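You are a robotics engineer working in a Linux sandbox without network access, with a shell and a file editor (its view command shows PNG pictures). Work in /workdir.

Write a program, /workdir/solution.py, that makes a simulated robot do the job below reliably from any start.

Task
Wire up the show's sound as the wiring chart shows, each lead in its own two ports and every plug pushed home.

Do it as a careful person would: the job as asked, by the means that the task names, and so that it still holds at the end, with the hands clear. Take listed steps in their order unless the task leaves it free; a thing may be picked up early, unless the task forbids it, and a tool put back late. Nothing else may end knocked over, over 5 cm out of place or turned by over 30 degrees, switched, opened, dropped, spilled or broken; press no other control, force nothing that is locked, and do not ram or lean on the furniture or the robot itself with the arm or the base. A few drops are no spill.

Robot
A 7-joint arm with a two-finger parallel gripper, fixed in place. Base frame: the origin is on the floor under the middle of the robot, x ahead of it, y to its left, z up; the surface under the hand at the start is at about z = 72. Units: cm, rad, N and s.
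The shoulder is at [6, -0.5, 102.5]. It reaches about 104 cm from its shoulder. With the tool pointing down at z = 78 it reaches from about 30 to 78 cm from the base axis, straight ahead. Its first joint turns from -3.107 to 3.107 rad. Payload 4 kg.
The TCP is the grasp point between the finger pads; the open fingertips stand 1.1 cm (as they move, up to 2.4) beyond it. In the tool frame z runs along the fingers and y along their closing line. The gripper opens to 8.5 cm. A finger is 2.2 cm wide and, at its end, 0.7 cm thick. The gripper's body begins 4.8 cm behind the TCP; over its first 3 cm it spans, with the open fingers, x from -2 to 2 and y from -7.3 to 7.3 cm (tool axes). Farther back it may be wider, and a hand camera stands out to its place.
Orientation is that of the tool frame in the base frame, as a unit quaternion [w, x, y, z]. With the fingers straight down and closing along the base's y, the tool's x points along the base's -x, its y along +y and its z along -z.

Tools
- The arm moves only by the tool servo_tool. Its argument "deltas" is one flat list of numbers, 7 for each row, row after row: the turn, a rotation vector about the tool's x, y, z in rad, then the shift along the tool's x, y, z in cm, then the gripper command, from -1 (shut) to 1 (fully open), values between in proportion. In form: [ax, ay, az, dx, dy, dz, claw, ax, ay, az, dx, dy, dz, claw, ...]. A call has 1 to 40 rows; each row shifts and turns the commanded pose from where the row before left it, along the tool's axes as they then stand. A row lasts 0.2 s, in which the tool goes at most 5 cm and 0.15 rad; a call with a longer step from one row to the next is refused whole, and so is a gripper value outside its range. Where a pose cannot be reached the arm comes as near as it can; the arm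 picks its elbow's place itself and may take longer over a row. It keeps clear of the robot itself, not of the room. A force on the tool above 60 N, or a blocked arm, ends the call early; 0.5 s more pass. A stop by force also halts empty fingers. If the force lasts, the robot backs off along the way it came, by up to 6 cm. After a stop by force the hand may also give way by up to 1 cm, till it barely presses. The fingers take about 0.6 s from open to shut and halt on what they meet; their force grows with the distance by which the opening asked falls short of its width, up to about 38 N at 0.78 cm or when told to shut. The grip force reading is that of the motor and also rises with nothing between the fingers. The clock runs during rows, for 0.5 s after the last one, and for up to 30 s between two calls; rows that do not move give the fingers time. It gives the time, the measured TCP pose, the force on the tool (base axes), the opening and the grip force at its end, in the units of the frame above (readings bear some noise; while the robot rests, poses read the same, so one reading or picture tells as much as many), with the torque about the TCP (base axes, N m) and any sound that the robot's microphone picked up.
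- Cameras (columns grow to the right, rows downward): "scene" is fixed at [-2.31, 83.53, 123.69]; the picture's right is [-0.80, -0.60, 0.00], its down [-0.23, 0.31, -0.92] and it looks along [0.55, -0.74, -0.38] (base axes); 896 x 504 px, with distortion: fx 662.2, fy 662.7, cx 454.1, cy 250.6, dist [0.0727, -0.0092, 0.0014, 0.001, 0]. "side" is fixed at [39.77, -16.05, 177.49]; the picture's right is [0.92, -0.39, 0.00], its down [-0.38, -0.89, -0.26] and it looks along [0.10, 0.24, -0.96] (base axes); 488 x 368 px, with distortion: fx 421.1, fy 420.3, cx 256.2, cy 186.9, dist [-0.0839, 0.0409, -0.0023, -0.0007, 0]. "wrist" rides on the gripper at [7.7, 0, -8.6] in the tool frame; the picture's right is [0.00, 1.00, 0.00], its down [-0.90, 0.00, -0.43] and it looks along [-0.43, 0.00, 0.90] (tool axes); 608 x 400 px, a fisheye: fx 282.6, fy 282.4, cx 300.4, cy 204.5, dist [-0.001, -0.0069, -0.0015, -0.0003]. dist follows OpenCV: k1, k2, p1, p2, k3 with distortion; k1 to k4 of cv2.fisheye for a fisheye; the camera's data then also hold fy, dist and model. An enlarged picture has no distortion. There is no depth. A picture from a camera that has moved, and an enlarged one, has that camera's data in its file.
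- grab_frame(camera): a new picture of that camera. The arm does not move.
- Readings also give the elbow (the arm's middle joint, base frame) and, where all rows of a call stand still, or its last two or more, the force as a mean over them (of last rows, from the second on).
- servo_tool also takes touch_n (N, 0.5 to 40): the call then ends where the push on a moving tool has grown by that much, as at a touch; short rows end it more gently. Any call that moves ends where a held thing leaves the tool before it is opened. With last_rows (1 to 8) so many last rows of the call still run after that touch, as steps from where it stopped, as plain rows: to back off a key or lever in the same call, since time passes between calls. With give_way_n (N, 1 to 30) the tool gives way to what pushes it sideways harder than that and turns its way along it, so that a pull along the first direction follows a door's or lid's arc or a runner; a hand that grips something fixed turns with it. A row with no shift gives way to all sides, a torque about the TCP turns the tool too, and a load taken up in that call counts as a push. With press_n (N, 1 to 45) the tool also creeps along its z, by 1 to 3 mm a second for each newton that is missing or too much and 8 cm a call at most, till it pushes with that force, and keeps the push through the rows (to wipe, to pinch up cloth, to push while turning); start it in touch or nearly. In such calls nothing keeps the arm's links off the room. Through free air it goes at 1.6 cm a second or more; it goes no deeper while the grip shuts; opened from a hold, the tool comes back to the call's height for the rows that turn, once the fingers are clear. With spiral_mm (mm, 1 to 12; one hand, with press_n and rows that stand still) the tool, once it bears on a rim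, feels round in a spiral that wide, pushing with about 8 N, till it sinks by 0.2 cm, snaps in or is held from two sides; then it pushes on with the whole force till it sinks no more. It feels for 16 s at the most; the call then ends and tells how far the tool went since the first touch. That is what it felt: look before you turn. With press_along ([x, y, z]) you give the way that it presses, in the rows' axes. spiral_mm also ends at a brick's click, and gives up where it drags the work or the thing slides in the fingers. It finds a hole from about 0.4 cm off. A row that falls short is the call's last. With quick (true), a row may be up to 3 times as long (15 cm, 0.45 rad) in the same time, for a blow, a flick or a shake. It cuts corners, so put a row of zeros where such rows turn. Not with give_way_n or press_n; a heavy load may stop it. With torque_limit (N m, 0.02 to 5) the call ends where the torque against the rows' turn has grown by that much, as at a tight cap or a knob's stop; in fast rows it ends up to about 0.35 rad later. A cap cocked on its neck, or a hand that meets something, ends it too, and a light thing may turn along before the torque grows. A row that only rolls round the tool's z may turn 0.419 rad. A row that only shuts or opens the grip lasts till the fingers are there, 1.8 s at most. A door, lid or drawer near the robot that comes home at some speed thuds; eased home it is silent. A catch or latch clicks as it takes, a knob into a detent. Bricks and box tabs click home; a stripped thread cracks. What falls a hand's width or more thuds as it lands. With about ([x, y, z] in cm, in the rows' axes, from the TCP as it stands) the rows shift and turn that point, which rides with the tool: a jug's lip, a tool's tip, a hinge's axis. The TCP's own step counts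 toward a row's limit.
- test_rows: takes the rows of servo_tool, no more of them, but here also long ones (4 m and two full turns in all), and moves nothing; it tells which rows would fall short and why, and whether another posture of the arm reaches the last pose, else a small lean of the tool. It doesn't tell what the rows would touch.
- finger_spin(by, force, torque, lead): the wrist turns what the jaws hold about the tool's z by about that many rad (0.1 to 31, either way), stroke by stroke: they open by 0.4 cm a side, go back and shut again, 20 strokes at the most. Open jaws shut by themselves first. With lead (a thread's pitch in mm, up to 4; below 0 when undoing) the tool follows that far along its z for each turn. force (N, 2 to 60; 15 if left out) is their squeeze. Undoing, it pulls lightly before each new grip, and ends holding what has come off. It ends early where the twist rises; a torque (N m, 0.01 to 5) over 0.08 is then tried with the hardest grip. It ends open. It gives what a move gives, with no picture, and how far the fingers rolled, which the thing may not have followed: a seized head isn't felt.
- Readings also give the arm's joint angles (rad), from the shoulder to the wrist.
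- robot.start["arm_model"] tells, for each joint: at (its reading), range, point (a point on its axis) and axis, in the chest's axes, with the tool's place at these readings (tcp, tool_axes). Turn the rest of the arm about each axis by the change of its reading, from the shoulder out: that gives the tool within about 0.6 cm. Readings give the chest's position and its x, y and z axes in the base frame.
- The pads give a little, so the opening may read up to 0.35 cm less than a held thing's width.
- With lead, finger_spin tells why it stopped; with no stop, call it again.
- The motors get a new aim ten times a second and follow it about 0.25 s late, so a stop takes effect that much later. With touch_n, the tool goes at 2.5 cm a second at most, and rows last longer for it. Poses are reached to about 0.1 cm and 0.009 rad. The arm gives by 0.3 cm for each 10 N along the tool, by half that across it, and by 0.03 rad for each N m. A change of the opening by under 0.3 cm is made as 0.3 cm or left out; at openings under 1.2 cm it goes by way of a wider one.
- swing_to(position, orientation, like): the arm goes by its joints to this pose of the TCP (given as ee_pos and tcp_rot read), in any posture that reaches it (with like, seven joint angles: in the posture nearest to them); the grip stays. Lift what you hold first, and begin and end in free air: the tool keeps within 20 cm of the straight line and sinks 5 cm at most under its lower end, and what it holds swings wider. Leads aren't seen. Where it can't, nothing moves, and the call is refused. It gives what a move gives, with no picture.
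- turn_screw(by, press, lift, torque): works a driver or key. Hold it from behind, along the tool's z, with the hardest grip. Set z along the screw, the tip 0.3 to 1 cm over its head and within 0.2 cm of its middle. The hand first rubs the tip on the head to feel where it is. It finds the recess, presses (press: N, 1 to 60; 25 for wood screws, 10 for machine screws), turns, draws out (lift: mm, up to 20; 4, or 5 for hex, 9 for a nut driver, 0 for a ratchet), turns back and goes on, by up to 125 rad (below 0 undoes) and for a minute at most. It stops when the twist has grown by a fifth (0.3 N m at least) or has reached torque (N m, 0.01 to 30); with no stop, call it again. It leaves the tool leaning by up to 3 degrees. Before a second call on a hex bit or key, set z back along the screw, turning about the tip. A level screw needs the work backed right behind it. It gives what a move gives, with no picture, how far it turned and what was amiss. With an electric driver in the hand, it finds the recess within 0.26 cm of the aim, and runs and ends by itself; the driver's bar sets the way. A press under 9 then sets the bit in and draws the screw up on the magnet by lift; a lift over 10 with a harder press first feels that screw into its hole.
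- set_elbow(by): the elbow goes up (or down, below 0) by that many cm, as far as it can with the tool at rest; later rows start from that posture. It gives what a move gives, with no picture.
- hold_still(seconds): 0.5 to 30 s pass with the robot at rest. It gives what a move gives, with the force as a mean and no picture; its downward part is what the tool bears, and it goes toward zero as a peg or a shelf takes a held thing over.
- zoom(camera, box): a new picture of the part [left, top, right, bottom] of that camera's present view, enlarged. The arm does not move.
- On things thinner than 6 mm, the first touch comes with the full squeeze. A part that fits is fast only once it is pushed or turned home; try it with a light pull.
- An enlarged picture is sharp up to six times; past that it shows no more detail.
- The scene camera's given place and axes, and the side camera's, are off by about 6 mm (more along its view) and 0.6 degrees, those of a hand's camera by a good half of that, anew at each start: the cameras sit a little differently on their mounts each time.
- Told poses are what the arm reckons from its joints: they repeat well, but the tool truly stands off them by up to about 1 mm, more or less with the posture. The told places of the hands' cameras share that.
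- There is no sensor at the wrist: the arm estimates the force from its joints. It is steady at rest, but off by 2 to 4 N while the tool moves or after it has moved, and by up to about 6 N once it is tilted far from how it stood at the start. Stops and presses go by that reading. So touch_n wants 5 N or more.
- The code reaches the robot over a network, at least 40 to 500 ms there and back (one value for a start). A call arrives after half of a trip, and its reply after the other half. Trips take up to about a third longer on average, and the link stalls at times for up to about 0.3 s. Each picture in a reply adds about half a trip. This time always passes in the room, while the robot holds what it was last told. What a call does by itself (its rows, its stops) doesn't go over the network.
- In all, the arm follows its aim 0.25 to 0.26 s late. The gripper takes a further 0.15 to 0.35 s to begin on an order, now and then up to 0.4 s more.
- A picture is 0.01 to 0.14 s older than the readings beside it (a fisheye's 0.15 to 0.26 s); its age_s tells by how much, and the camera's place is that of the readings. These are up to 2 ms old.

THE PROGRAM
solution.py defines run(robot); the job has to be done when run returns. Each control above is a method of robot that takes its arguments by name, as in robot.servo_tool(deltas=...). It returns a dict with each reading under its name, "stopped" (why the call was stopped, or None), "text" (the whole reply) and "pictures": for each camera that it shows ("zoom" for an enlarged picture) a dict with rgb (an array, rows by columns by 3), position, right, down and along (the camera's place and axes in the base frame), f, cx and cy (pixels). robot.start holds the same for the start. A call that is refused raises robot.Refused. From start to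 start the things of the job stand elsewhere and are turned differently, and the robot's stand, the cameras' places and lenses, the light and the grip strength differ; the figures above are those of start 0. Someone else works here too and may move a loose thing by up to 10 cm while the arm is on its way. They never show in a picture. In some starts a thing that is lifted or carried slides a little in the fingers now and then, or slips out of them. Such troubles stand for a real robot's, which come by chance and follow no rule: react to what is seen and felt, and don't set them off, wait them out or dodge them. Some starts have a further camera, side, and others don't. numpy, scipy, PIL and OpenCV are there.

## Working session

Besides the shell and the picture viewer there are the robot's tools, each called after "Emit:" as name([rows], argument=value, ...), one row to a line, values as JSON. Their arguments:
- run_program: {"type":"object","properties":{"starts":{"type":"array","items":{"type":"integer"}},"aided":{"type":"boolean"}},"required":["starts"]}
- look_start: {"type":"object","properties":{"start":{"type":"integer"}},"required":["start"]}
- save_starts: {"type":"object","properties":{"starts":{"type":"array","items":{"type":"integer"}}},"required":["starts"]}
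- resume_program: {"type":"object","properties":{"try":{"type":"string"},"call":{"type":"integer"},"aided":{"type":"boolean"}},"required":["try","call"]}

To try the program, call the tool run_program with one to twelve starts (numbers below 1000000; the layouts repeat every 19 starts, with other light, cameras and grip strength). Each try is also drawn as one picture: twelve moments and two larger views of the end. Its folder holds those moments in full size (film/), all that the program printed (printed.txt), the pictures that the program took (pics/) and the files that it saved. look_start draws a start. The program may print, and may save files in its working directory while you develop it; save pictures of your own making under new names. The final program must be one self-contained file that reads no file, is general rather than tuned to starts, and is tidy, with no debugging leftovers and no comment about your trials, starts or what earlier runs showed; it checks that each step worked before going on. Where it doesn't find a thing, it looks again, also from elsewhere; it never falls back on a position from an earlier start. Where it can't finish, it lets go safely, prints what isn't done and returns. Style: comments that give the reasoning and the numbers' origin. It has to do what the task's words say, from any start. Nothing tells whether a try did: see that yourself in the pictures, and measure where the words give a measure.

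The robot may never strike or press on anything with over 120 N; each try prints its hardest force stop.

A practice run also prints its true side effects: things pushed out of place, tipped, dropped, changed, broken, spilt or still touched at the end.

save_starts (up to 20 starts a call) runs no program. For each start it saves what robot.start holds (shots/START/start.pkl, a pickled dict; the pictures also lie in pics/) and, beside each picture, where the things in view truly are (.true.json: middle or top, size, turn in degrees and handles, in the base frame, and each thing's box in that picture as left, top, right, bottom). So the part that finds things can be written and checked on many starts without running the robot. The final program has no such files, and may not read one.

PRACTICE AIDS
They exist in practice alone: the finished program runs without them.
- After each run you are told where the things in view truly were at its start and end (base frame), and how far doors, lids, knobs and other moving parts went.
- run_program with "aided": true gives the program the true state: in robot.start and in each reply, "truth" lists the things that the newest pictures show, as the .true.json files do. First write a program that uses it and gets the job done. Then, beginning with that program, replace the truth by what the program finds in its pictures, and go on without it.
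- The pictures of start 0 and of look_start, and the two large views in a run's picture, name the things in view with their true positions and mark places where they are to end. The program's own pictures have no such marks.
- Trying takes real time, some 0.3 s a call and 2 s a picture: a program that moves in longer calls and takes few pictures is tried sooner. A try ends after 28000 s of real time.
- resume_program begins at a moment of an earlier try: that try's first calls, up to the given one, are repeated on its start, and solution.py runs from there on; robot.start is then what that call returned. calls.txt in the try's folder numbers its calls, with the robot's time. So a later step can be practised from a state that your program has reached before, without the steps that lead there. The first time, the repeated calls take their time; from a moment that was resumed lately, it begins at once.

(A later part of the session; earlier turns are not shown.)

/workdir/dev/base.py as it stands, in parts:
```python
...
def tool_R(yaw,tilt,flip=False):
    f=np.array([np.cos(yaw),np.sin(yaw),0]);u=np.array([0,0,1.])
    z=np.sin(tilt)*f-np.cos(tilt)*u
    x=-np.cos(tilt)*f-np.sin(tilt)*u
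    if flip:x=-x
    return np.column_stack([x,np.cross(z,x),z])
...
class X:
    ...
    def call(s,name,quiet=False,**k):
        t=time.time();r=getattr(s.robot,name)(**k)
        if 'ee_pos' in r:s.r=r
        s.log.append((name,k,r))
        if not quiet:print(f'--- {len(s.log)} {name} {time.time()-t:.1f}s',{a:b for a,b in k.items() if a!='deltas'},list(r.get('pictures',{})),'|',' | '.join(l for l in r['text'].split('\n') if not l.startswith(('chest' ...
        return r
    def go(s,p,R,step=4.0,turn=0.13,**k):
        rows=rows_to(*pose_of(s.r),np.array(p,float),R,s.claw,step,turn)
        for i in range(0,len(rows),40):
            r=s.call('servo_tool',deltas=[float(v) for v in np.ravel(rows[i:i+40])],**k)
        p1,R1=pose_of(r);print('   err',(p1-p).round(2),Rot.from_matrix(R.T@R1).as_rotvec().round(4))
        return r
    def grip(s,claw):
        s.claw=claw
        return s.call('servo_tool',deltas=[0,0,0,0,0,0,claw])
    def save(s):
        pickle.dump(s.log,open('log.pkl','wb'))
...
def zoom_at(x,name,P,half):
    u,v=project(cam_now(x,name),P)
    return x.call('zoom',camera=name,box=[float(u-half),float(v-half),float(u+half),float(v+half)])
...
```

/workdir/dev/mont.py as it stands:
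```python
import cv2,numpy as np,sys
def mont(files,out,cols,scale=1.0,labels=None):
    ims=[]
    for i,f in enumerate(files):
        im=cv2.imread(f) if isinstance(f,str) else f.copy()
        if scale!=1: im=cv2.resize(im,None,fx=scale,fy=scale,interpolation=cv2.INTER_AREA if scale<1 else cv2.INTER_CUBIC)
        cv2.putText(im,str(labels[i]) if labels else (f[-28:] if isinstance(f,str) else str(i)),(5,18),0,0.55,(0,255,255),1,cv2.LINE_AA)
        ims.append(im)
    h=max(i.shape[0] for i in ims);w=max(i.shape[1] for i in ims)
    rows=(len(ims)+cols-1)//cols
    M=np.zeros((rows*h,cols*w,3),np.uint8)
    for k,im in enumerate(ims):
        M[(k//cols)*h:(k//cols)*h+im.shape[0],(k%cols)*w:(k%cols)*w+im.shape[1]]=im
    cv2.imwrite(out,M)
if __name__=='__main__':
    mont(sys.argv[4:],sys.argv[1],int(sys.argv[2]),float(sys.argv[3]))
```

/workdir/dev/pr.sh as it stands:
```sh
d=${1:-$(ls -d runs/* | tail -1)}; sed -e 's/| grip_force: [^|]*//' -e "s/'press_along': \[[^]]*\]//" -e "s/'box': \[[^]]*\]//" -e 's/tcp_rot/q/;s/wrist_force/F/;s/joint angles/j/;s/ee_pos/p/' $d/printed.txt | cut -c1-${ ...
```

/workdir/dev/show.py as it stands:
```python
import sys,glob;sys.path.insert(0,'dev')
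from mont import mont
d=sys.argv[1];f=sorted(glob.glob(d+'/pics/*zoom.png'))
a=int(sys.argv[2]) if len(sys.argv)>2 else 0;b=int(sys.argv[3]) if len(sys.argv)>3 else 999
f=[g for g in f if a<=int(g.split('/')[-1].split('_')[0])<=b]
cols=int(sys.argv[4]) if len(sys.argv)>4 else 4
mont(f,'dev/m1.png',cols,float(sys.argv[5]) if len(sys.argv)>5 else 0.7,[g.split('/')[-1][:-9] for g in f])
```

View /workdir/dev/m1.png

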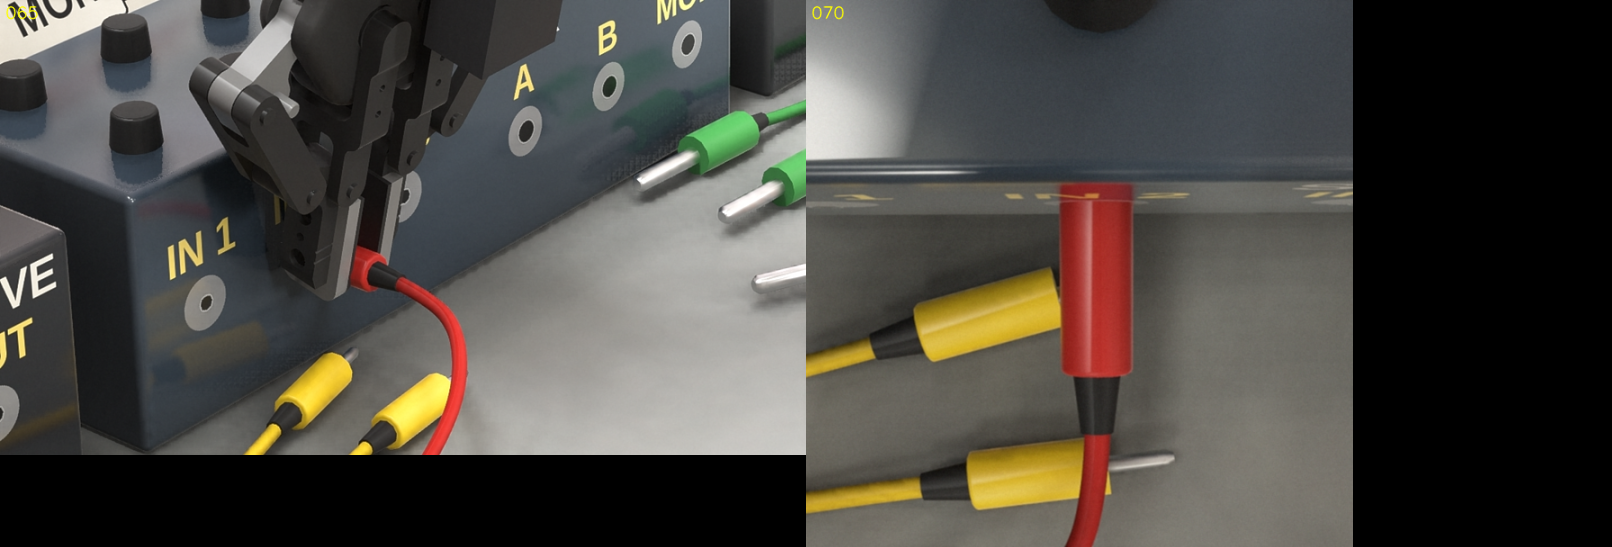

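```bash
cd /workdir; cat dev/base.py > solution.py; cat >> solution.py <<'E'
def run(robot):
    x=X(robot);x.claw=2.6/4.25-1
    t=np.radians(15);R=tool_R(0,t,True)
    def tcp(tip,R):return np.array(tip)-2.38*R[:,2]
    x.claw=3.7/4.25-1
    for name,c,yaw,h in (('green',[62.0,-2.2],0,1.13),('yellow',[61.35,18.9],0.25,0.98)):
        R=tool_R(yaw,t,True)
        x.go(tcp([56,c[1],84],R),R)
        x.go(tcp([*c,75],R),R,step=2)
        x.go(tcp([*c,72+h],R),R,step=0.7)
        zoom_at(x,'scene',[*c,73],40)
        x.grip(-1)
        zoom_at(x,'scene',[*c,73],40)
        x.go(tcp([c[0]-1,c[1],74.5],R),R,step=1)
        x.go(tcp([c[0]-8,c[1],74.5],R),R,step=2)
        zoom_at(x,'scene',[c[0]-8,c[1],74],40)
        x.grip(3.7/4.25-1)
        x.go(tcp([c[0]-8,c[1],84],R),R)
    x.save()
E
```

```text
(no output)
```

Emit:
resume_program(try="runs/006_start0", call=2)

```text
start 0: the program ran to its end; ended at 42 s after 22 calls; force stops 0; side effects: none; picture: runs/010_start0/film.png
truly, at the start (base frame, cm): red lead middle [52.7, 39.7, 72.3]; red plug middle [48.4, 24.9, 72.6], turned 58.0 degrees; red plug middle [51.7, 25.0, 72.6], turned 168.0 degrees; blue lead middle [41.6, 34.3, 72.3]; blue plug middle [39.7, 19.3, 72.6], turned 171.0 degrees; blue plug middle [43.5, 19.2, 72.6], turned 133.0 degrees; yellow lead middle [57.7, 33.3, 72.4]; yellow plug middle [57.9, 18.3, 72.6], turned -177.0 degrees; yellow plug middle [61.4, 18.7, 72.6], turned -165.0 degrees; white lead middle [38.4, -9.6, 72.3]; white plug middle [39.9, 6.6, 72.7], turned -7.0 degrees; white plug middle [43.5, 5.2, 72.7], turned 30.0 degrees; green lead middle [59.2, -16.8, 72.3]; green plug middle [58.2, -1.0, 72.7], turned 160.0 degrees; green plug middle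 [62.0, -1.2, 72.7], turned 3.0 degrees; orange lead middle [45.3, -11.7, 72.3]
truly, at the end (base frame, cm): red lead middle [52.7, 39.7, 72.3]; red plug middle [48.4, 24.9, 72.6], turned 8.0 degrees; red plug middle [51.7, 25.0, 72.6], turned 167.0 degrees; blue lead middle [41.6, 34.3, 72.3]; blue plug middle [39.7, 19.3, 72.6], turned 171.0 degrees; blue plug middle [43.5, 19.2, 72.6], turned 133.0 degrees; yellow lead middle [57.8, 33.7, 72.4]; yellow plug middle [58.0, 18.3, 72.6], turned -177.0 degrees; yellow plug middle [61.4, 19.5, 72.6], turned -172.0 degrees; white lead middle [38.4, -9.6, 72.3]; white plug middle [39.9, 6.6, 72.7], turned -7.0 degrees; white plug middle [43.5, 5.2, 72.7], turned 30.0 degrees; green lead middle [57.2, -16.6, 72.4]; green plug middle [58.2, -1.0, 72.7], turned 14.0 degrees; green plug middle [54.3, -1.1, 72.7], turned 9.0 degrees; orange lead middle [45.3, -11.7, 72.3]
--- 14 servo_tool 2.1s {} [] | clock: 31.7 | ee_pos: [60.68, 18.86, 75.21] | tcp_rot: [-0.016, 0.984, 0.123, 0.13] | wrist_force: [0.4, -1.7, 0.1] | moment: [0.29, 0.13, -0.03] | opening: 3.73 | grip_force: 0.0 | joint angles: [0.328, 0.841, -0.024, 1.672, 0.117, 0.368, -0.197]
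   err [-0.07  0.11 -0.07] [-0.0008  0.0008  0.0012]
--- 15 zoom 1.4s {'camera': 'scene', 'box': [334.00623658021834, 292.3712610970363, 414.00623658021834, 372.3712610970363]} ['zoom'] | 6.35 times; it has an f, cx and cy of its own
--- 16 servo_tool 3.8s {} [] | clock: 33.9 | ee_pos: [60.76, 18.87, 75.48] | tcp_rot: [-0.016, 0.983, 0.123, 0.132] | wrist_force: [0.5, -0.4, 3.3] | mean force: [0.32, -1.1, 2.04] | moment: [-0.11, 0.04, -0.19] | opening: 0.0 | grip_force: 27.7 | joint angles: [0.328, 0.836, -0.024, 1.672, 0.117, 0.37, -0.195]
--- 17 zoom 1.9s {'camera': 'scene', 'box': [334.00623658021834, 292.3712610970363, 414.00623658021834, 372.3712610970363]} ['zoom'] | 6.35 times; it has an f, cx and cy of its own
--- 18 servo_tool 3.0s {} [] | clock: 36.4 | ee_pos: [59.7, 18.81, 76.58] | tcp_rot: [-0.02, 0.984, 0.123, 0.127] | wrist_force: [1.6, -0.8, -0.7] | moment: [0.03, 0.15, -0.13] | opening: 0.0 | grip_force: 28.2 | joint angles: [0.321, 0.803, -0.035, 1.698, 0.112, 0.384, -0.194]
   err [-0.05  0.06 -0.22] [ 0.0078 -0.0041  0.0023]
--- 19 servo_tool 1.7s {} [] | clock: 38.0 | ee_pos: [52.72, 18.71, 76.89] | tcp_rot: [-0.016, 0.984, 0.123, 0.129] | wrist_force: [2.2, -0.2, -0.5] | moment: [-0.05, 0.3, -0.19] | opening: 0.0 | grip_force: 28.4 | joint angles: [0.417, 0.709, 0.021, 1.936, 0.112, 0.239, -0.26]
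   err [-0.03 -0.04  0.09] [-0.0006 -0.0011  0.0012]
--- 20 zoom 1.7s {'camera': 'scene', 'box': [373.66541583603896, 302.479586707238, 453.66541583603896, 382.479586707238]} ['zoom'] | 6.36 times; it has an f, cx and cy of its own
--- 21 servo_tool 1.7s {} [] | clock: 40.1 | ee_pos: [52.71, 18.68, 76.78] | tcp_rot: [-0.016, 0.984, 0.123, 0.129] | wrist_force: [1.4, -0.8, -1.5] | mean force: [1.25, -0.78, -1.38] | moment: [0.06, 0.11, -0.01] | opening: 3.68 | grip_force: 0.0 | joint angles: [0.415, 0.71, 0.019, 1.934, 0.112, 0.241, -0.258]
--- 22 servo_tool 2.1s {} [] | clock: 42.3 | ee_pos: [52.81, 18.85, 86.28] | tcp_rot: [-0.016, 0.984, 0.123, 0.129] | wrist_force: [-0.4, -2.2, -2.0] | moment: [0.16, -0.24, -0.04] | opening: 3.68 | grip_force: 0.1 | joint angles: [0.396, 0.522, -0.012, 1.861, 0.096, 0.504, -0.236]
   err [ 0.06  0.1  -0.02] [-0.0006 -0.0011  0.0012]
```

```bash
cd /workdir; d=$(ls -d runs/* | tail -1); sh dev/pr.sh | grep -v -e zoom -e err | cut -c1-150; python3 dev/show.py $d 0 999 3 0.7
```

```text
--- 1 servo_tool 1.7s {} [] | clock: 13.2 | p: [55.36, -2.27, 86.33] | q: [-0.002, 0.991, 0.0, 0.131] | F: [0.5, -1.3, -1.6] | moment: [-0.06, 0.08, 0
--- 2 servo_tool 1.7s {} [] | clock: 15.3 | p: [61.48, -2.16, 77.36] | q: [0.002, 0.991, 0.001, 0.132] | F: [0.8, -2.9, -1.9] | moment: [0.26, 0.06, 0
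--- 3 servo_tool 1.7s {} [] | clock: 16.8 | p: [61.33, -2.25, 75.42] | q: [0.002, 0.991, 0.001, 0.132] | F: [0.0, -1.3, -1.4] | moment: [0.09, -0.17, 
--- 5 servo_tool 2.7s {} [] | clock: 18.7 | p: [61.33, -2.24, 75.48] | q: [-0.003, 0.991, 0.0, 0.131] | F: [1.5, -0.4, 1.0] | mean force: [0.87, -0.41
--- 7 servo_tool 3.2s {} [] | clock: 20.5 | p: [60.33, -2.16, 76.74] | q: [0.004, 0.991, 0.001, 0.131] | F: [1.5, 0.0, -1.6] | moment: [-0.12, 0.34, -
--- 8 servo_tool 5.4s {} [] | clock: 22.1 | p: [53.44, -2.2, 76.82] | q: [0.001, 0.991, -0.005, 0.131] | F: [0.5, -0.3, 0.0] | moment: [0.01, -0.04, -
--- 10 servo_tool 3.3s {} [] | clock: 24.0 | p: [53.46, -2.18, 76.77] | q: [0.001, 0.992, -0.004, 0.13] | F: [0.5, -0.7, -0.1] | mean force: [0.54, -0
--- 11 servo_tool 1.3s {} [] | clock: 25.4 | p: [53.35, -2.2, 86.39] | q: [0.0, 0.992, 0.0, 0.129] | F: [1.4, -1.4, -1.0] | moment: [0.0, 0.17, -0.09]
--- 12 servo_tool 2.3s {} [] | clock: 28.2 | p: [55.36, 18.68, 86.29] | q: [-0.015, 0.984, 0.123, 0.129] | F: [0.7, -0.2, -0.7] | moment: [-0.11, 0.01
--- 13 servo_tool 2.3s {} [] | clock: 30.2 | p: [60.85, 18.72, 77.37] | q: [-0.017, 0.983, 0.128, 0.131] | F: [0.3, -1.1, -1.3] | moment: [0.02, 0.05,
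--- 14 servo_tool 2.1s {} [] | clock: 31.7 | p: [60.68, 18.86, 75.21] | q: [-0.016, 0.984, 0.123, 0.13] | F: [0.4, -1.7, 0.1] | moment: [0.29, 0.13, -
--- 16 servo_tool 3.8s {} [] | clock: 33.9 | p: [60.76, 18.87, 75.48] | q: [-0.016, 0.983, 0.123, 0.132] | F: [0.5, -0.4, 3.3] | mean force: [0.32, -1
--- 18 servo_tool 3.0s {} [] | clock: 36.4 | p: [59.7, 18.81, 76.58] | q: [-0.02, 0.984, 0.123, 0.127] | F: [1.6, -0.8, -0.7] | moment: [0.03, 0.15, -
--- 19 servo_tool 1.7s {} [] | clock: 38.0 | p: [52.72, 18.71, 76.89] | q: [-0.016, 0.984, 0.123, 0.129] | F: [2.2, -0.2, -0.5] | moment: [-0.05, 0.3,
--- 21 servo_tool 1.7s {} [] | clock: 40.1 | p: [52.71, 18.68, 76.78] | q: [-0.016, 0.984, 0.123, 0.129] | F: [1.4, -0.8, -1.5] | mean force: [1.25, -
--- 22 servo_tool 2.1s {} [] | clock: 42.3 | p: [52.81, 18.85, 86.28] | q: [-0.016, 0.984, 0.123, 0.129] | F: [-0.4, -2.2, -2.0] | moment: [0.16, -0.2
```

View /workdir/dev/m1.png

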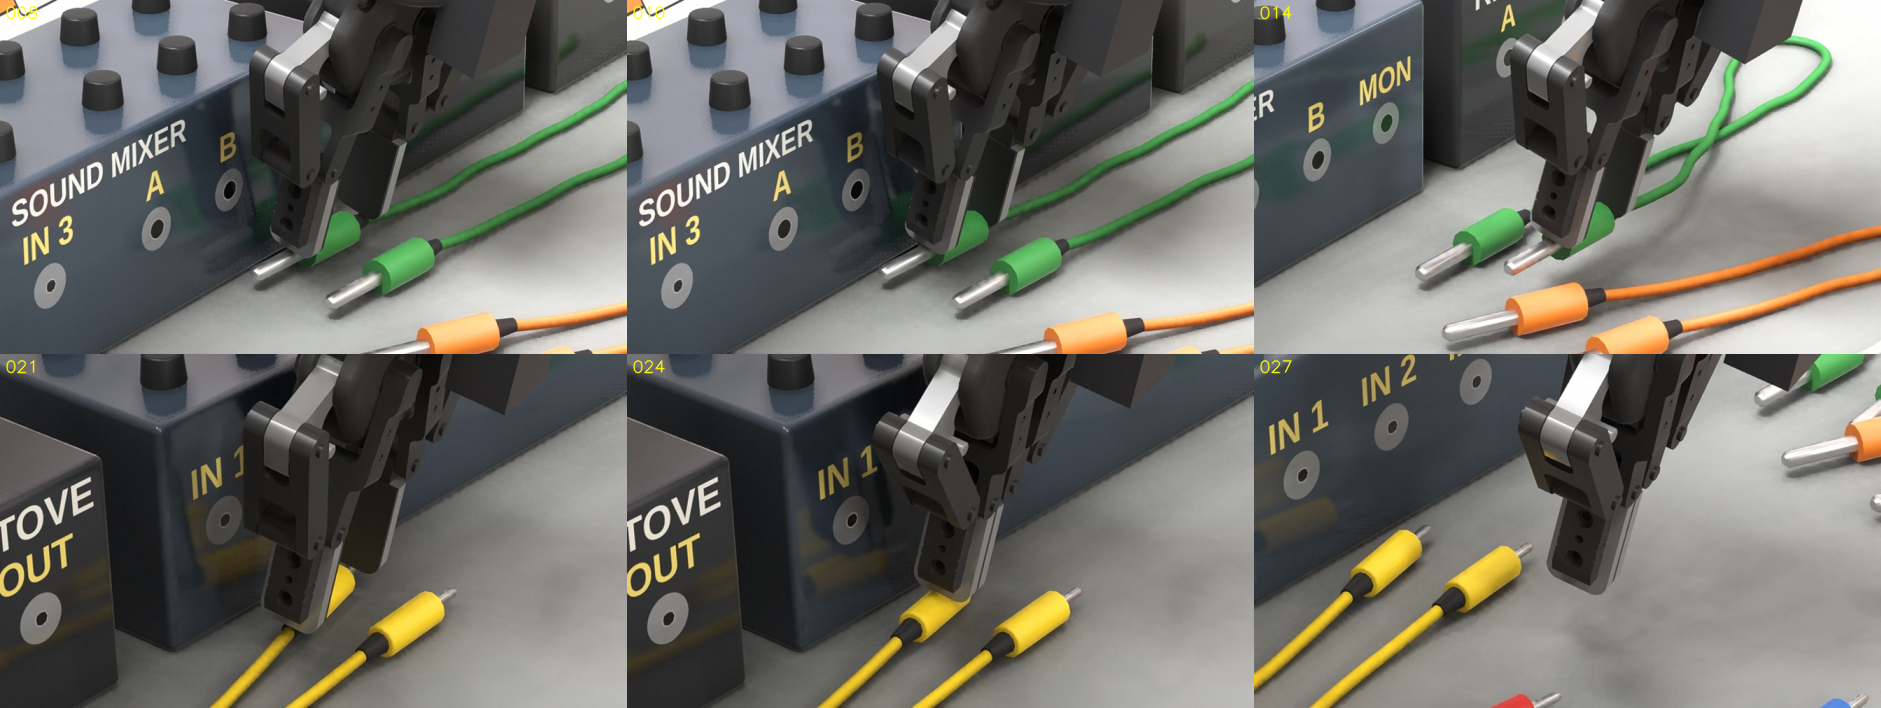

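```bash
cd /workdir; cat dev/base.py > solution.py; cat >> solution.py <<'E'
def run(robot):
    x=X(robot);x.claw=2.0/4.25-1
    def tcp(tip,R):return np.array(tip)-2.39*R[:,2]
    t=np.radians(15);R=tool_R(0,t,True)
    c=[58.9,-28.5]
    x.go(tcp([56,c[1],84],R),R)
    x.go(tcp([*c,75],R),R,step=2)
    zoom_at(x,'wrist',[*c,72],70)
    x.go(tcp([*c,72.32],R),R,step=0.9)
    x.grip(-1)
    zoom_at(x,'wrist',[*c,72],70)
    x.go(tcp([c[0]-1,c[1],76],R),R,step=2)
    R=tool_R(-0.4,t,True);x.go(tcp([50,-28,76],R),R,step=2.5)
    R=tool_R(-0.8,t,True);x.go(tcp([40,-23,75],R),R,step=2.5)
    x.go(tcp([40,-23,72.8],R),R,step=2)
    x.grip(2/4.25-1)
    x.go(tcp([40,-23,80],R),R)
    R=tool_R(0,np.radians(10),True);x.claw=1
    x.go([43.5,-10,97],R)
    x.call('zoom',camera='wrist',box=[150,2,450,240])
    x.call('test_rows',deltas=[0,0,1.5,10,0,10,1, 0,0,2.5,0,0,0,1, 0,0,0,60,0,0,1])
    x.call('test_rows',deltas=[0,0,0.5,10,0,10,1])
    x.save()
E
```

```text
(no output)
```

Emit:
resume_program(try="runs/006_start0", call=2)

```text
start 0: the program ran to its end; ended at 35 s after 16 calls; force stops 0; side effects: none; picture: runs/011_start0/film.png
truly, at the start (base frame, cm): red lead middle [52.7, 39.7, 72.3]; red plug middle [48.4, 24.9, 72.6], turned 58.0 degrees; red plug middle [51.7, 25.0, 72.6], turned 168.0 degrees; blue lead middle [41.6, 34.3, 72.3]; blue plug middle [39.7, 19.3, 72.6], turned 171.0 degrees; blue plug middle [43.5, 19.2, 72.6], turned 133.0 degrees; yellow lead middle [57.7, 33.3, 72.4]; yellow plug middle [57.9, 18.3, 72.6], turned -177.0 degrees; yellow plug middle [61.4, 18.7, 72.6], turned -165.0 degrees; white lead middle [38.4, -9.6, 72.3]; white plug middle [39.9, 6.6, 72.7], turned -7.0 degrees; white plug middle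 [43.5, 5.2, 72.7], turned 30.0 degrees; green lead middle [59.2, -16.8, 72.3]; green plug middle [58.2, -1.0, 72.7], turned 160.0 degrees; green plug middle [62.0, -1.2, 72.7], turned 3.0 degrees; orange lead middle [45.3, -11.7, 72.3]
truly, at the end (base frame, cm): red lead middle [52.7, 39.7, 72.3]; red plug middle [48.4, 24.9, 72.6], turned 58.0 degrees; red plug middle [51.7, 25.0, 72.6], turned 168.0 degrees; blue lead middle [41.6, 34.3, 72.3]; blue plug middle [39.7, 19.3, 72.6], turned 171.0 degrees; blue plug middle [43.5, 19.2, 72.6], turned 133.0 degrees; yellow lead middle [57.7, 33.3, 72.4]; yellow plug middle [57.9, 18.3, 72.6], turned -177.0 degrees; yellow plug middle [61.4, 18.7, 72.6], turned -165.0 degrees; white lead middle [38.4, -9.6, 72.3]; white plug middle [39.9, 6.6, 72.7], turned -7.0 degrees; white plug middle [43.5, 5.2, 72.7], turned 30.0 degrees; green lead middle [59.2, -16.8, 72.3]; green plug middle [58.2, -1.0, 72.7], turned 160.0 degrees; green plug middle [62.0, -1.2, 72.7], turned 3.0 degrees; orange lead middle [45.3, -11.7, 72.3]
: [0.07, 0.09, -0.13] | opening: 0.0 | grip_force: 30.4 | joint angles: [-0.627, 0.852, -0.094, 1.538, -0.08, 0.585, 0.625]
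   err [-0.22  0.11 -1.18] [ 0.0049 -0.0555  0.0087]
--- 8 servo_tool 1.7s {} [] | clock: 24.4 | ee_pos: [49.13, -27.63, 77.95] | tcp_rot: [0.027, 0.972, -0.195, 0.125] | wrist_force: [1.4, -2.3, -1.0] | moment: [0.28, 0.23, -0.14] | opening: 0.0 | grip_force: 30.4 | joint angles: [-0.59, 0.698, 0.016, 1.895, -0.197, 0.302, 0.386]
   err [-0.3   0.13 -0.36] [-0.0027 -0.0052 -0.0044]
--- 9 servo_tool 2.1s {} [] | clock: 26.5 | ee_pos: [39.57, -22.54, 77.33] | tcp_rot: [0.05, 0.913, -0.388, 0.118] | wrist_force: [1.9, -2.4, 0.0] | moment: [0.33, 0.25, -0.1] | opening: 0.0 | grip_force: 30.6 | joint angles: [-0.436, 0.595, 0.147, 2.255, -0.374, 0.049, 0.115]
   err [0.   0.02 0.02] [-0.0007 -0.0048  0.0036]
--- 10 servo_tool 2.2s {} [] | clock: 27.8 | ee_pos: [39.56, -22.62, 75.05] | tcp_rot: [0.05, 0.913, -0.388, 0.118] | wrist_force: [1.0, -1.1, 0.3] | moment: [0.1, 0.14, -0.06] | opening: 0.0 | grip_force: 30.3 | joint angles: [-0.48, 0.661, 0.091, 2.26, -0.374, -0.028, 0.115]
   err [-0.01 -0.06 -0.06] [-0.0007 -0.0048  0.0036]
--- 11 servo_tool 2.5s {} [] | clock: 29.2 | ee_pos: [39.57, -22.61, 75.08] | tcp_rot: [0.05, 0.915, -0.383, 0.119] | wrist_force: [1.5, -1.3, 0.0] | mean force: [1.41, -1.3, 0.05] | moment: [0.12, 0.19, -0.07] | opening: 2.0 | grip_force: 0.1 | joint angles: [-0.485, 0.661, 0.084, 2.26, -0.368, -0.03, 0.12]
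--- 12 servo_tool 1.9s {} [] | clock: 31.2 | ee_pos: [39.56, -22.48, 82.27] | tcp_rot: [0.053, 0.912, -0.388, 0.122] | wrist_force: [0.7, -2.6, -0.8] | moment: [0.28, 0.04, -0.05] | opening: 2.0 | grip_force: 0.1 | joint angles: [-0.307, 0.463, 0.307, 2.232, -0.335, 0.22, 0.08]
   err [-0.01  0.08 -0.04] [-0.0032  0.005   0.0041]
--- 13 servo_tool 1.6s {} [] | clock: 33.4 | ee_pos: [43.47, -10.0, 97.08] | tcp_rot: [0.0, 0.996, 0.001, 0.085] | wrist_force: [0.7, 0.1, -1.5] | moment: [-0.15, -0.03, -0.19] | opening: 8.51 | grip_force: 0.0 | joint angles: [-0.15, 0.162, 0.18, 1.96, -0.11, 0.864, 0.391]
   err [-0.03  0.    0.08] [ 0.0002 -0.0043 -0.002 ]
--- 14 zoom 1.6s {'camera': 'wrist', 'box': [150, 2, 450, 240]} ['zoom'] | 1.44 times; it has an f, cx and cy of its own
--- 15 test_rows 1.1s {} [] | would fall short: row 3 (row 3: joint 6, 7 at its end (1 is at the shoulder); short by 21.1 cm and 0.0 rad; another posture of the arm reaches the last pose)
--- 16 test_rows 0.3s {} [] | every row is in reach
```

```bash
cd /workdir; d=$(ls -d runs/* | tail -1); sh dev/pr.sh | grep -v -e zoom -e err | head -9 | cut -c1-200; python3 dev/show.py $d 0 999 3 0.9
```

```text
--- 1 servo_tool 3.0s {} [] | clock: 15.0 | p: [55.41, -28.35, 86.48] | q: [0.003, 0.991, -0.001, 0.132] | F: [1.7, -2.1, -1.7] | moment: [0.11, 0.03, 0.06] | opening: 2.05 | j: [-0.684, 0.658, -0.133
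--- 2 servo_tool 2.8s {} [] | clock: 17.6 | p: [58.23, -28.6, 77.26] | q: [-0.003, 0.991, 0.0, 0.131] | F: [2.2, -2.0, -2.3] | moment: [0.25, 0.18, 0.03] | opening: 2.05 | j: [-0.658, 0.855, -0.133, 1
--- 4 servo_tool 1.4s {} [] | clock: 19.6 | p: [58.94, -28.82, 76.38] | q: [0.006, 0.987, 0.002, 0.163] | F: [-1.4, 1.1, 20.6] | moment: [0.11, -1.25, -0.04] | opening: 2.05 | j: [-0.691, 0.869, -0.17
--- 5 servo_tool 1.3s {} [] | clock: 21.0 | p: [58.94, -28.8, 76.38] | q: [0.005, 0.987, 0.003, 0.163] | F: [-0.6, 0.6, 21.0] | mean force: [-0.78, 0.84, 21.06] | moment: [0.21, -1.22, -0.09] | openin
--- 7 servo_tool 1.5s {} [] | clock: 22.7 | p: [57.06, -28.39, 77.13] | q: [-0.003, 0.995, -0.004, 0.103] | F: [3.6, -1.3, 3.8] | moment: [0.07, 0.09, -0.13] | opening: 0.0 | j: [-0.627, 0.852, -0.094
--- 8 servo_tool 1.7s {} [] | clock: 24.4 | p: [49.13, -27.63, 77.95] | q: [0.027, 0.972, -0.195, 0.125] | F: [1.4, -2.3, -1.0] | moment: [0.28, 0.23, -0.14] | opening: 0.0 | j: [-0.59, 0.698, 0.016, 
--- 9 servo_tool 2.1s {} [] | clock: 26.5 | p: [39.57, -22.54, 77.33] | q: [0.05, 0.913, -0.388, 0.118] | F: [1.9, -2.4, 0.0] | moment: [0.33, 0.25, -0.1] | opening: 0.0 | j: [-0.436, 0.595, 0.147, 2.
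--- 10 servo_tool 2.2s {} [] | clock: 27.8 | p: [39.56, -22.62, 75.05] | q: [0.05, 0.913, -0.388, 0.118] | F: [1.0, -1.1, 0.3] | moment: [0.1, 0.14, -0.06] | opening: 0.0 | j: [-0.48, 0.661, 0.091, 2.
--- 11 servo_tool 2.5s {} [] | clock: 29.2 | p: [39.57, -22.61, 75.08] | q: [0.05, 0.915, -0.383, 0.119] | F: [1.5, -1.3, 0.0] | mean force: [1.41, -1.3, 0.05] | moment: [0.12, 0.19, -0.07] | opening:
```

View /workdir/dev/m1.png

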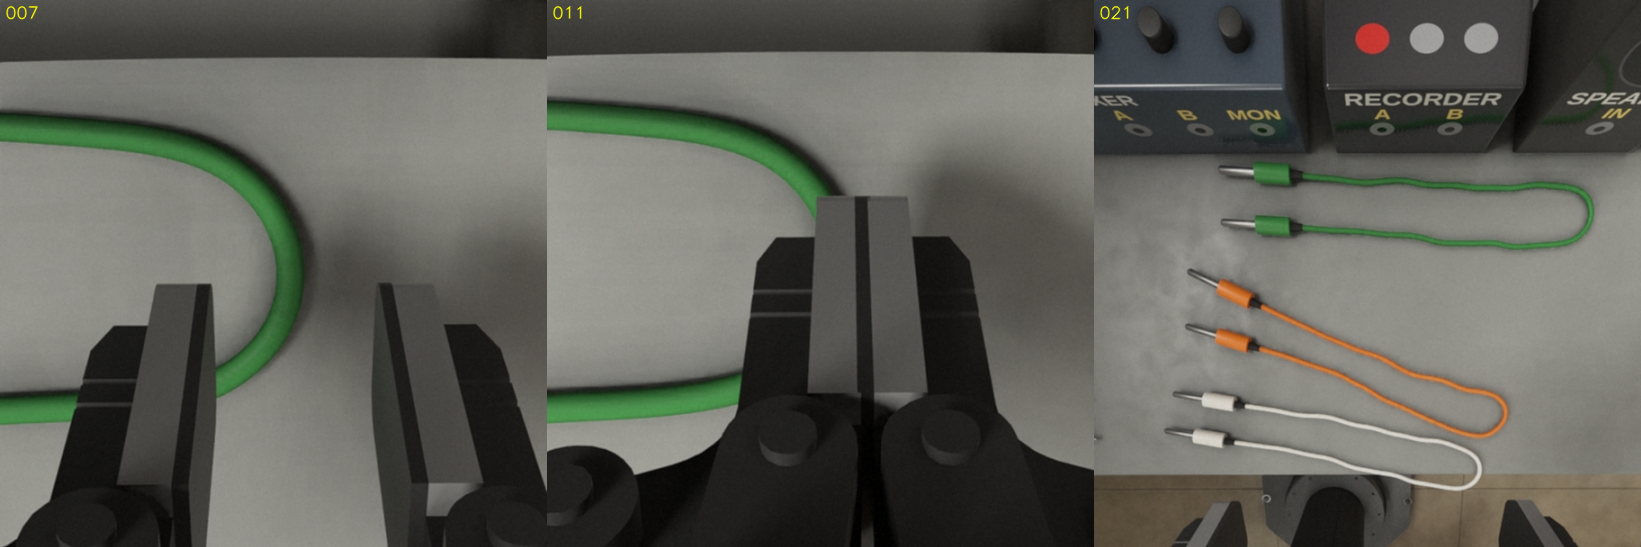

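```bash
cd /workdir; ls; ls dev runs; cat dev/base.py; cat dev/rings.py
```

```text
dev
pics
runs
shots
solution.py
start0
dev:
base.py
handview.py
m1.png
m2.png
m3.png
mont.py
pr.sh
rect.py
rings.py
rough.pkl
rough.py
show.py

runs:
002_start1
003_start0
004_start0
005_start0
006_start0
007_start0
008_start0
009_start0
010_start0
011_start0
import numpy as np, cv2, time, pickle
from scipy.spatial.transform import Rotation as Rot
def pose_of(r):
    w,x,y,z=r['tcp_rot']
    return np.array(r['ee_pos'],float), Rot.from_quat([x,y,z,w]).as_matrix()
def tool_R(yaw,tilt,flip=False):
    f=np.array([np.cos(yaw),np.sin(yaw),0]);u=np.array([0,0,1.])
    z=np.sin(tilt)*f-np.cos(tilt)*u
    x=-np.cos(tilt)*f-np.sin(tilt)*u
    if flip:x=-x
    return np.column_stack([x,np.cross(z,x),z])
def rows_to(p0,R0,p1,R1,claw,step=4.0,turn=0.13):
    rv=Rot.from_matrix(R0.T@R1).as_rotvec()
    n=int(max(1,np.ceil(np.linalg.norm(p1-p0)/step),np.ceil(np.linalg.norm(rv)/turn)))
    rows=[];R=R0
    for i in range(n):
        rows.append(list(rv/n)+list(R.T@(p1-p0)/n)+[claw]);R=R@Rot.from_rotvec(rv/n).as_matrix()
    return rows
class X:
    def __init__(s,robot):
        s.robot=robot;s.r=robot.start;s.claw=1.0;s.log=[]
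    def call(s,name,quiet=False,**k):
        t=time.time();r=getattr(s.robot,name)(**k)
        if 'ee_pos' in r:s.r=r
        s.log.append((name,k,r))
        if not quiet:print(f'--- {len(s.log)} {name} {time.time()-t:.1f}s',{a:b for a,b in k.items() if a!='deltas'},list(r.get('pictures',{})),'|',' | '.join(l for l in r['text'].split('\n') if not l.startswith(('chest','elbow','joints allow'))))
        return r
    def go(s,p,R,step=4.0,turn=0.13,**k):
        rows=rows_to(*pose_of(s.r),np.array(p,float),R,s.claw,step,turn)
        for i in range(0,len(rows),40):
            r=s.call('servo_tool',deltas=[float(v) for v in np.ravel(rows[i:i+40])],**k)
        p1,R1=pose_of(r);print('   err',(p1-p).round(2),Rot.from_matrix(R.T@R1).as_rotvec().round(4))
        return r
    def grip(s,claw):
        s.claw=claw
        return s.call('servo_tool',deltas=[0,0,0,0,0,0,claw])
    def save(s):
        pickle.dump(s.log,open('log.pkl','wb'))
def project(c,P):
    d=np.asarray(P,float)-c['position']
    X=np.stack([d@c['right'],d@c['down'],d@c['along']],-1)
    a,b=X[...,0]/X[...,2],X[...,1]/X[...,2]
    m=c.get('model')
    if m=='fisheye':
        r=np.hypot(X[...,0],X[...,1])+1e-12;t=np.arctan2(r,X[...,2]);k=c['dist']
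        td=t*(1+k[0]*t**2+k[1]*t**4+k[2]*t**6+k[3]*t**8);a,b=X[...,0]/r*td,X[...,1]/r*td
    elif m=='radial':
        k1,k2,p1,p2,k3=c['dist'];r2=a*a+b*b;g=1+k1*r2+k2*r2**2+k3*r2**3
        a,b=a*g+2*p1*a*b+p2*(r2+2*a*a),b*g+p1*(r2+2*b*b)+2*p2*a*b
    return np.stack([c['f']*a+c['cx'],c.get('fy',c['f'])*b+c['cy']],-1)
def cam_now(x,name):
    st=x.robot.start if x.robot.start.get('pictures',{}).get(name) else pickle.load(open('/workdir/shots/0/start.pkl','rb'))
    c=dict(st['pictures'][name])
    if name=='wrist':
        p0,R0=pose_of(st);p,R=pose_of(x.r);M=R@R0.T
        c['position']=p+M@(c['position']-p0)
        for k in('right','down','along'):c[k]=M@c[k]
    return c
def zoom_at(x,name,P,half):
    u,v=project(cam_now(x,name),P)
    return x.call('zoom',camera=name,box=[float(u-half),float(v-half),float(u+half),float(v+half)])
def quat(R):
    x,y,z,w=Rot.from_matrix(R).as_quat();return [float(w),float(x),float(y),float(z)]
class Kin:
    def __init__(s,start):
        m=start['arm_model'];A=np.array(start['chest axes']).T;o=np.array(start['chest position'])
        s.at=np.array(m['at']);s.rng=np.array(m['range']);s.pt=np.array(m['point'])@A.T+o;s.ax=np.array(m['axis'])@A.T
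        s.ax/=np.linalg.norm(s.ax,axis=1)[:,None]
        s.p0,s.R0=pose_of(start)
    def fk(s,q):
        R=np.eye(3);t=np.zeros(3);P=[];A=[]
        Ms=Rot.from_rotvec(s.ax*(q-s.at)[:,None]).as_matrix()
        for i in range(7):
            P.append(R@s.pt[i]+t);A.append(R@s.ax[i])
            t=t+R@(s.pt[i]-Ms[i]@s.pt[i]);R=R@Ms[i]
        return R@s.p0+t,R@s.R0,np.array(P),np.array(A)
    def ik(s,p,R,q0,margin=0.1):
        q=np.array(q0,float)
        for it in range(80):
            p1,R1,P,A=s.fk(q)
            e=np.r_[(p-p1)/30,Rot.from_matrix(R@R1.T).as_rotvec()]
            if np.linalg.norm(e)<1e-3 and it>15:break
            J=np.vstack([np.cross(A,p1-P).T/30,A.T])
            Ji=J.T@np.linalg.inv(J@J.T+0.003*np.eye(6))
            g=np.zeros(7);g[2]=-0.3*q[2]*(it<12)
            dq=Ji@e+g-Ji@(J@g);q=np.clip(q+dq*min(1,0.4/np.abs(dq).max()),s.rng[:,0]+margin,s.rng[:,1]-margin)
        return q,np.linalg.norm(e)
    def seed(s,p):
        return np.array([np.arctan2(p[1],p[0]-6),0.5,0,1.6,0,0.9,0])
import sys;sys.path.insert(0,'dev')
from base import *
from scipy.ndimage import map_coordinates
from scipy.optimize import least_squares
def rays(c,uv):
    uv=np.asarray(uv,float)
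    d=c['along']+((uv[...,:1]-c['cx'])*c['right']+(uv[...,1:]-c['cy'])*c['down'])/c['f']
    return d/np.linalg.norm(d,axis=-1,keepdims=True)
def ell_pts(e,t,s=1.0):
    (x,y),(a,b),ang=e;ang=np.radians(ang)
    u,v=a/2*np.cos(t)*s,b/2*np.sin(t)*s
    return np.stack([x+u*np.cos(ang)-v*np.sin(ang),y+u*np.sin(ang)+v*np.cos(ang)],-1)
def find_rings(c):
    g=cv2.GaussianBlur(c['rgb'].min(2).astype(np.float32),(0,0),0.8)
    out=[];t=np.linspace(0,2*np.pi,48,endpoint=False)
    samp=lambda p:map_coordinates(g,[p[...,1],p[...,0]],order=1,mode='nearest')
    for th in 20*1.18**np.arange(13):
        cs,_=cv2.findContours((g>th).astype(np.uint8),cv2.RETR_LIST,cv2.CHAIN_APPROX_NONE)
        for k in cs:
            if not 30<len(k)<900:continue
            e=cv2.fitEllipse(k);a,b=e[1]
            if a<6 or b>5*a or abs(cv2.contourArea(k)/(np.pi*a*b/4)-1)>0.04:continue
            if any(np.hypot(*np.subtract(e[0],o['e'][0]))<b/2 for o in out):continue
            band=samp(np.stack([ell_pts(e,t,s) for s in(0.68,0.8)]));ou=samp(ell_pts(e,t,1.25));mid=samp(ell_pts(e,t,0.08)).mean()
            hi=np.median(band);lo=np.median(ou)
            if hi<1.3*lo or mid>0.75*hi or band.std()>0.25*(hi-lo):continue
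            s=np.linspace(0.7,1.3,25);pr=samp(np.stack([ell_pts(e,t,v) for v in s]))
            w=np.maximum(-np.diff(pr,axis=0),0)**2;sm=(w*(s[1:]+s[:-1])[:,None]/2).sum(0)/(w.sum(0)+1e-9)
            pts=ell_pts(e,t,sm);e=cv2.fitEllipse(pts.astype(np.float32))
            out.append(dict(e=e,pts=pts,hi=hi,lo=lo,mid=mid))
    return out
if __name__=='__main__':
    L=pickle.load(open(sys.argv[1]+'/log.pkl','rb'))
    V=[]
    for n,k,r in L:
        if 'ee_pos' in r:last=r
        if n=='zoom':
            c=r['pictures']['zoom'];R=find_rings(c);V.append((c,last,R))
            o=[]
            for q in R:
                d=rays(c,q['e'][0]);P=c['position']+d*(63.7-c['position'][0])/d[0]
                o.append((P.round(1).tolist(),round(q['e'][1][1]/c['f']*((P-c['position'])@c['along']),2)))
            print(sorted(o,key=lambda a:-a[0][1]))
    V=V[:12]
    obs=[];Y=[]
    for i,(c,l,R) in enumerate(V):
        for q in R:
            d=rays(c,q['e'][0]);P=c['position']+d*(63.7-c['position'][0])/d[0]
            if abs(P[2]-75)>1:continue
            j=[k for k,y in enumerate(Y) if abs(y[1]-P[1])<1.5]
            if not j:Y.append(P);j=[len(Y)-1]
            obs.append((i,j[0],q))
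    def res(v,full=False):
        M=Rot.from_rotvec(v[:3]).as_matrix();o=[]
        n=np.array([np.cos(v[6]),np.sin(v[6]),0])
        for i,j,q in obs:
            c,l,_=V[i];p,R=pose_of(l);W=R@M@R.T
            d=rays(c,q['pts'])@W.T;C=c['position']+R@v[3:6];P=v[8+3*j:11+3*j]
            X=C+d*(((P-C)@n)/(d@n))[:,None]
            o.append(np.linalg.norm(X-P,axis=1)-v[7])
        return o if full else np.r_[np.concatenate(o),v[3:6]*0.02]
    s=least_squares(res,np.r_[np.zeros(7),0.75,np.ravel(Y)]);v=s.x
    print('rot',np.degrees(v[:3]),'t',v[3:6],'yaw',np.degrees(v[6]),'r',v[7],'rms',np.sqrt(np.mean(s.fun**2)))
    P=v[8:].reshape(-1,3);print(P[np.argsort(-P[:,1])].round(2))
    print([(i,j,round(float(np.sqrt((o**2).mean())),3)) for (i,j,_),o in zip(obs,res(v,True))])
```

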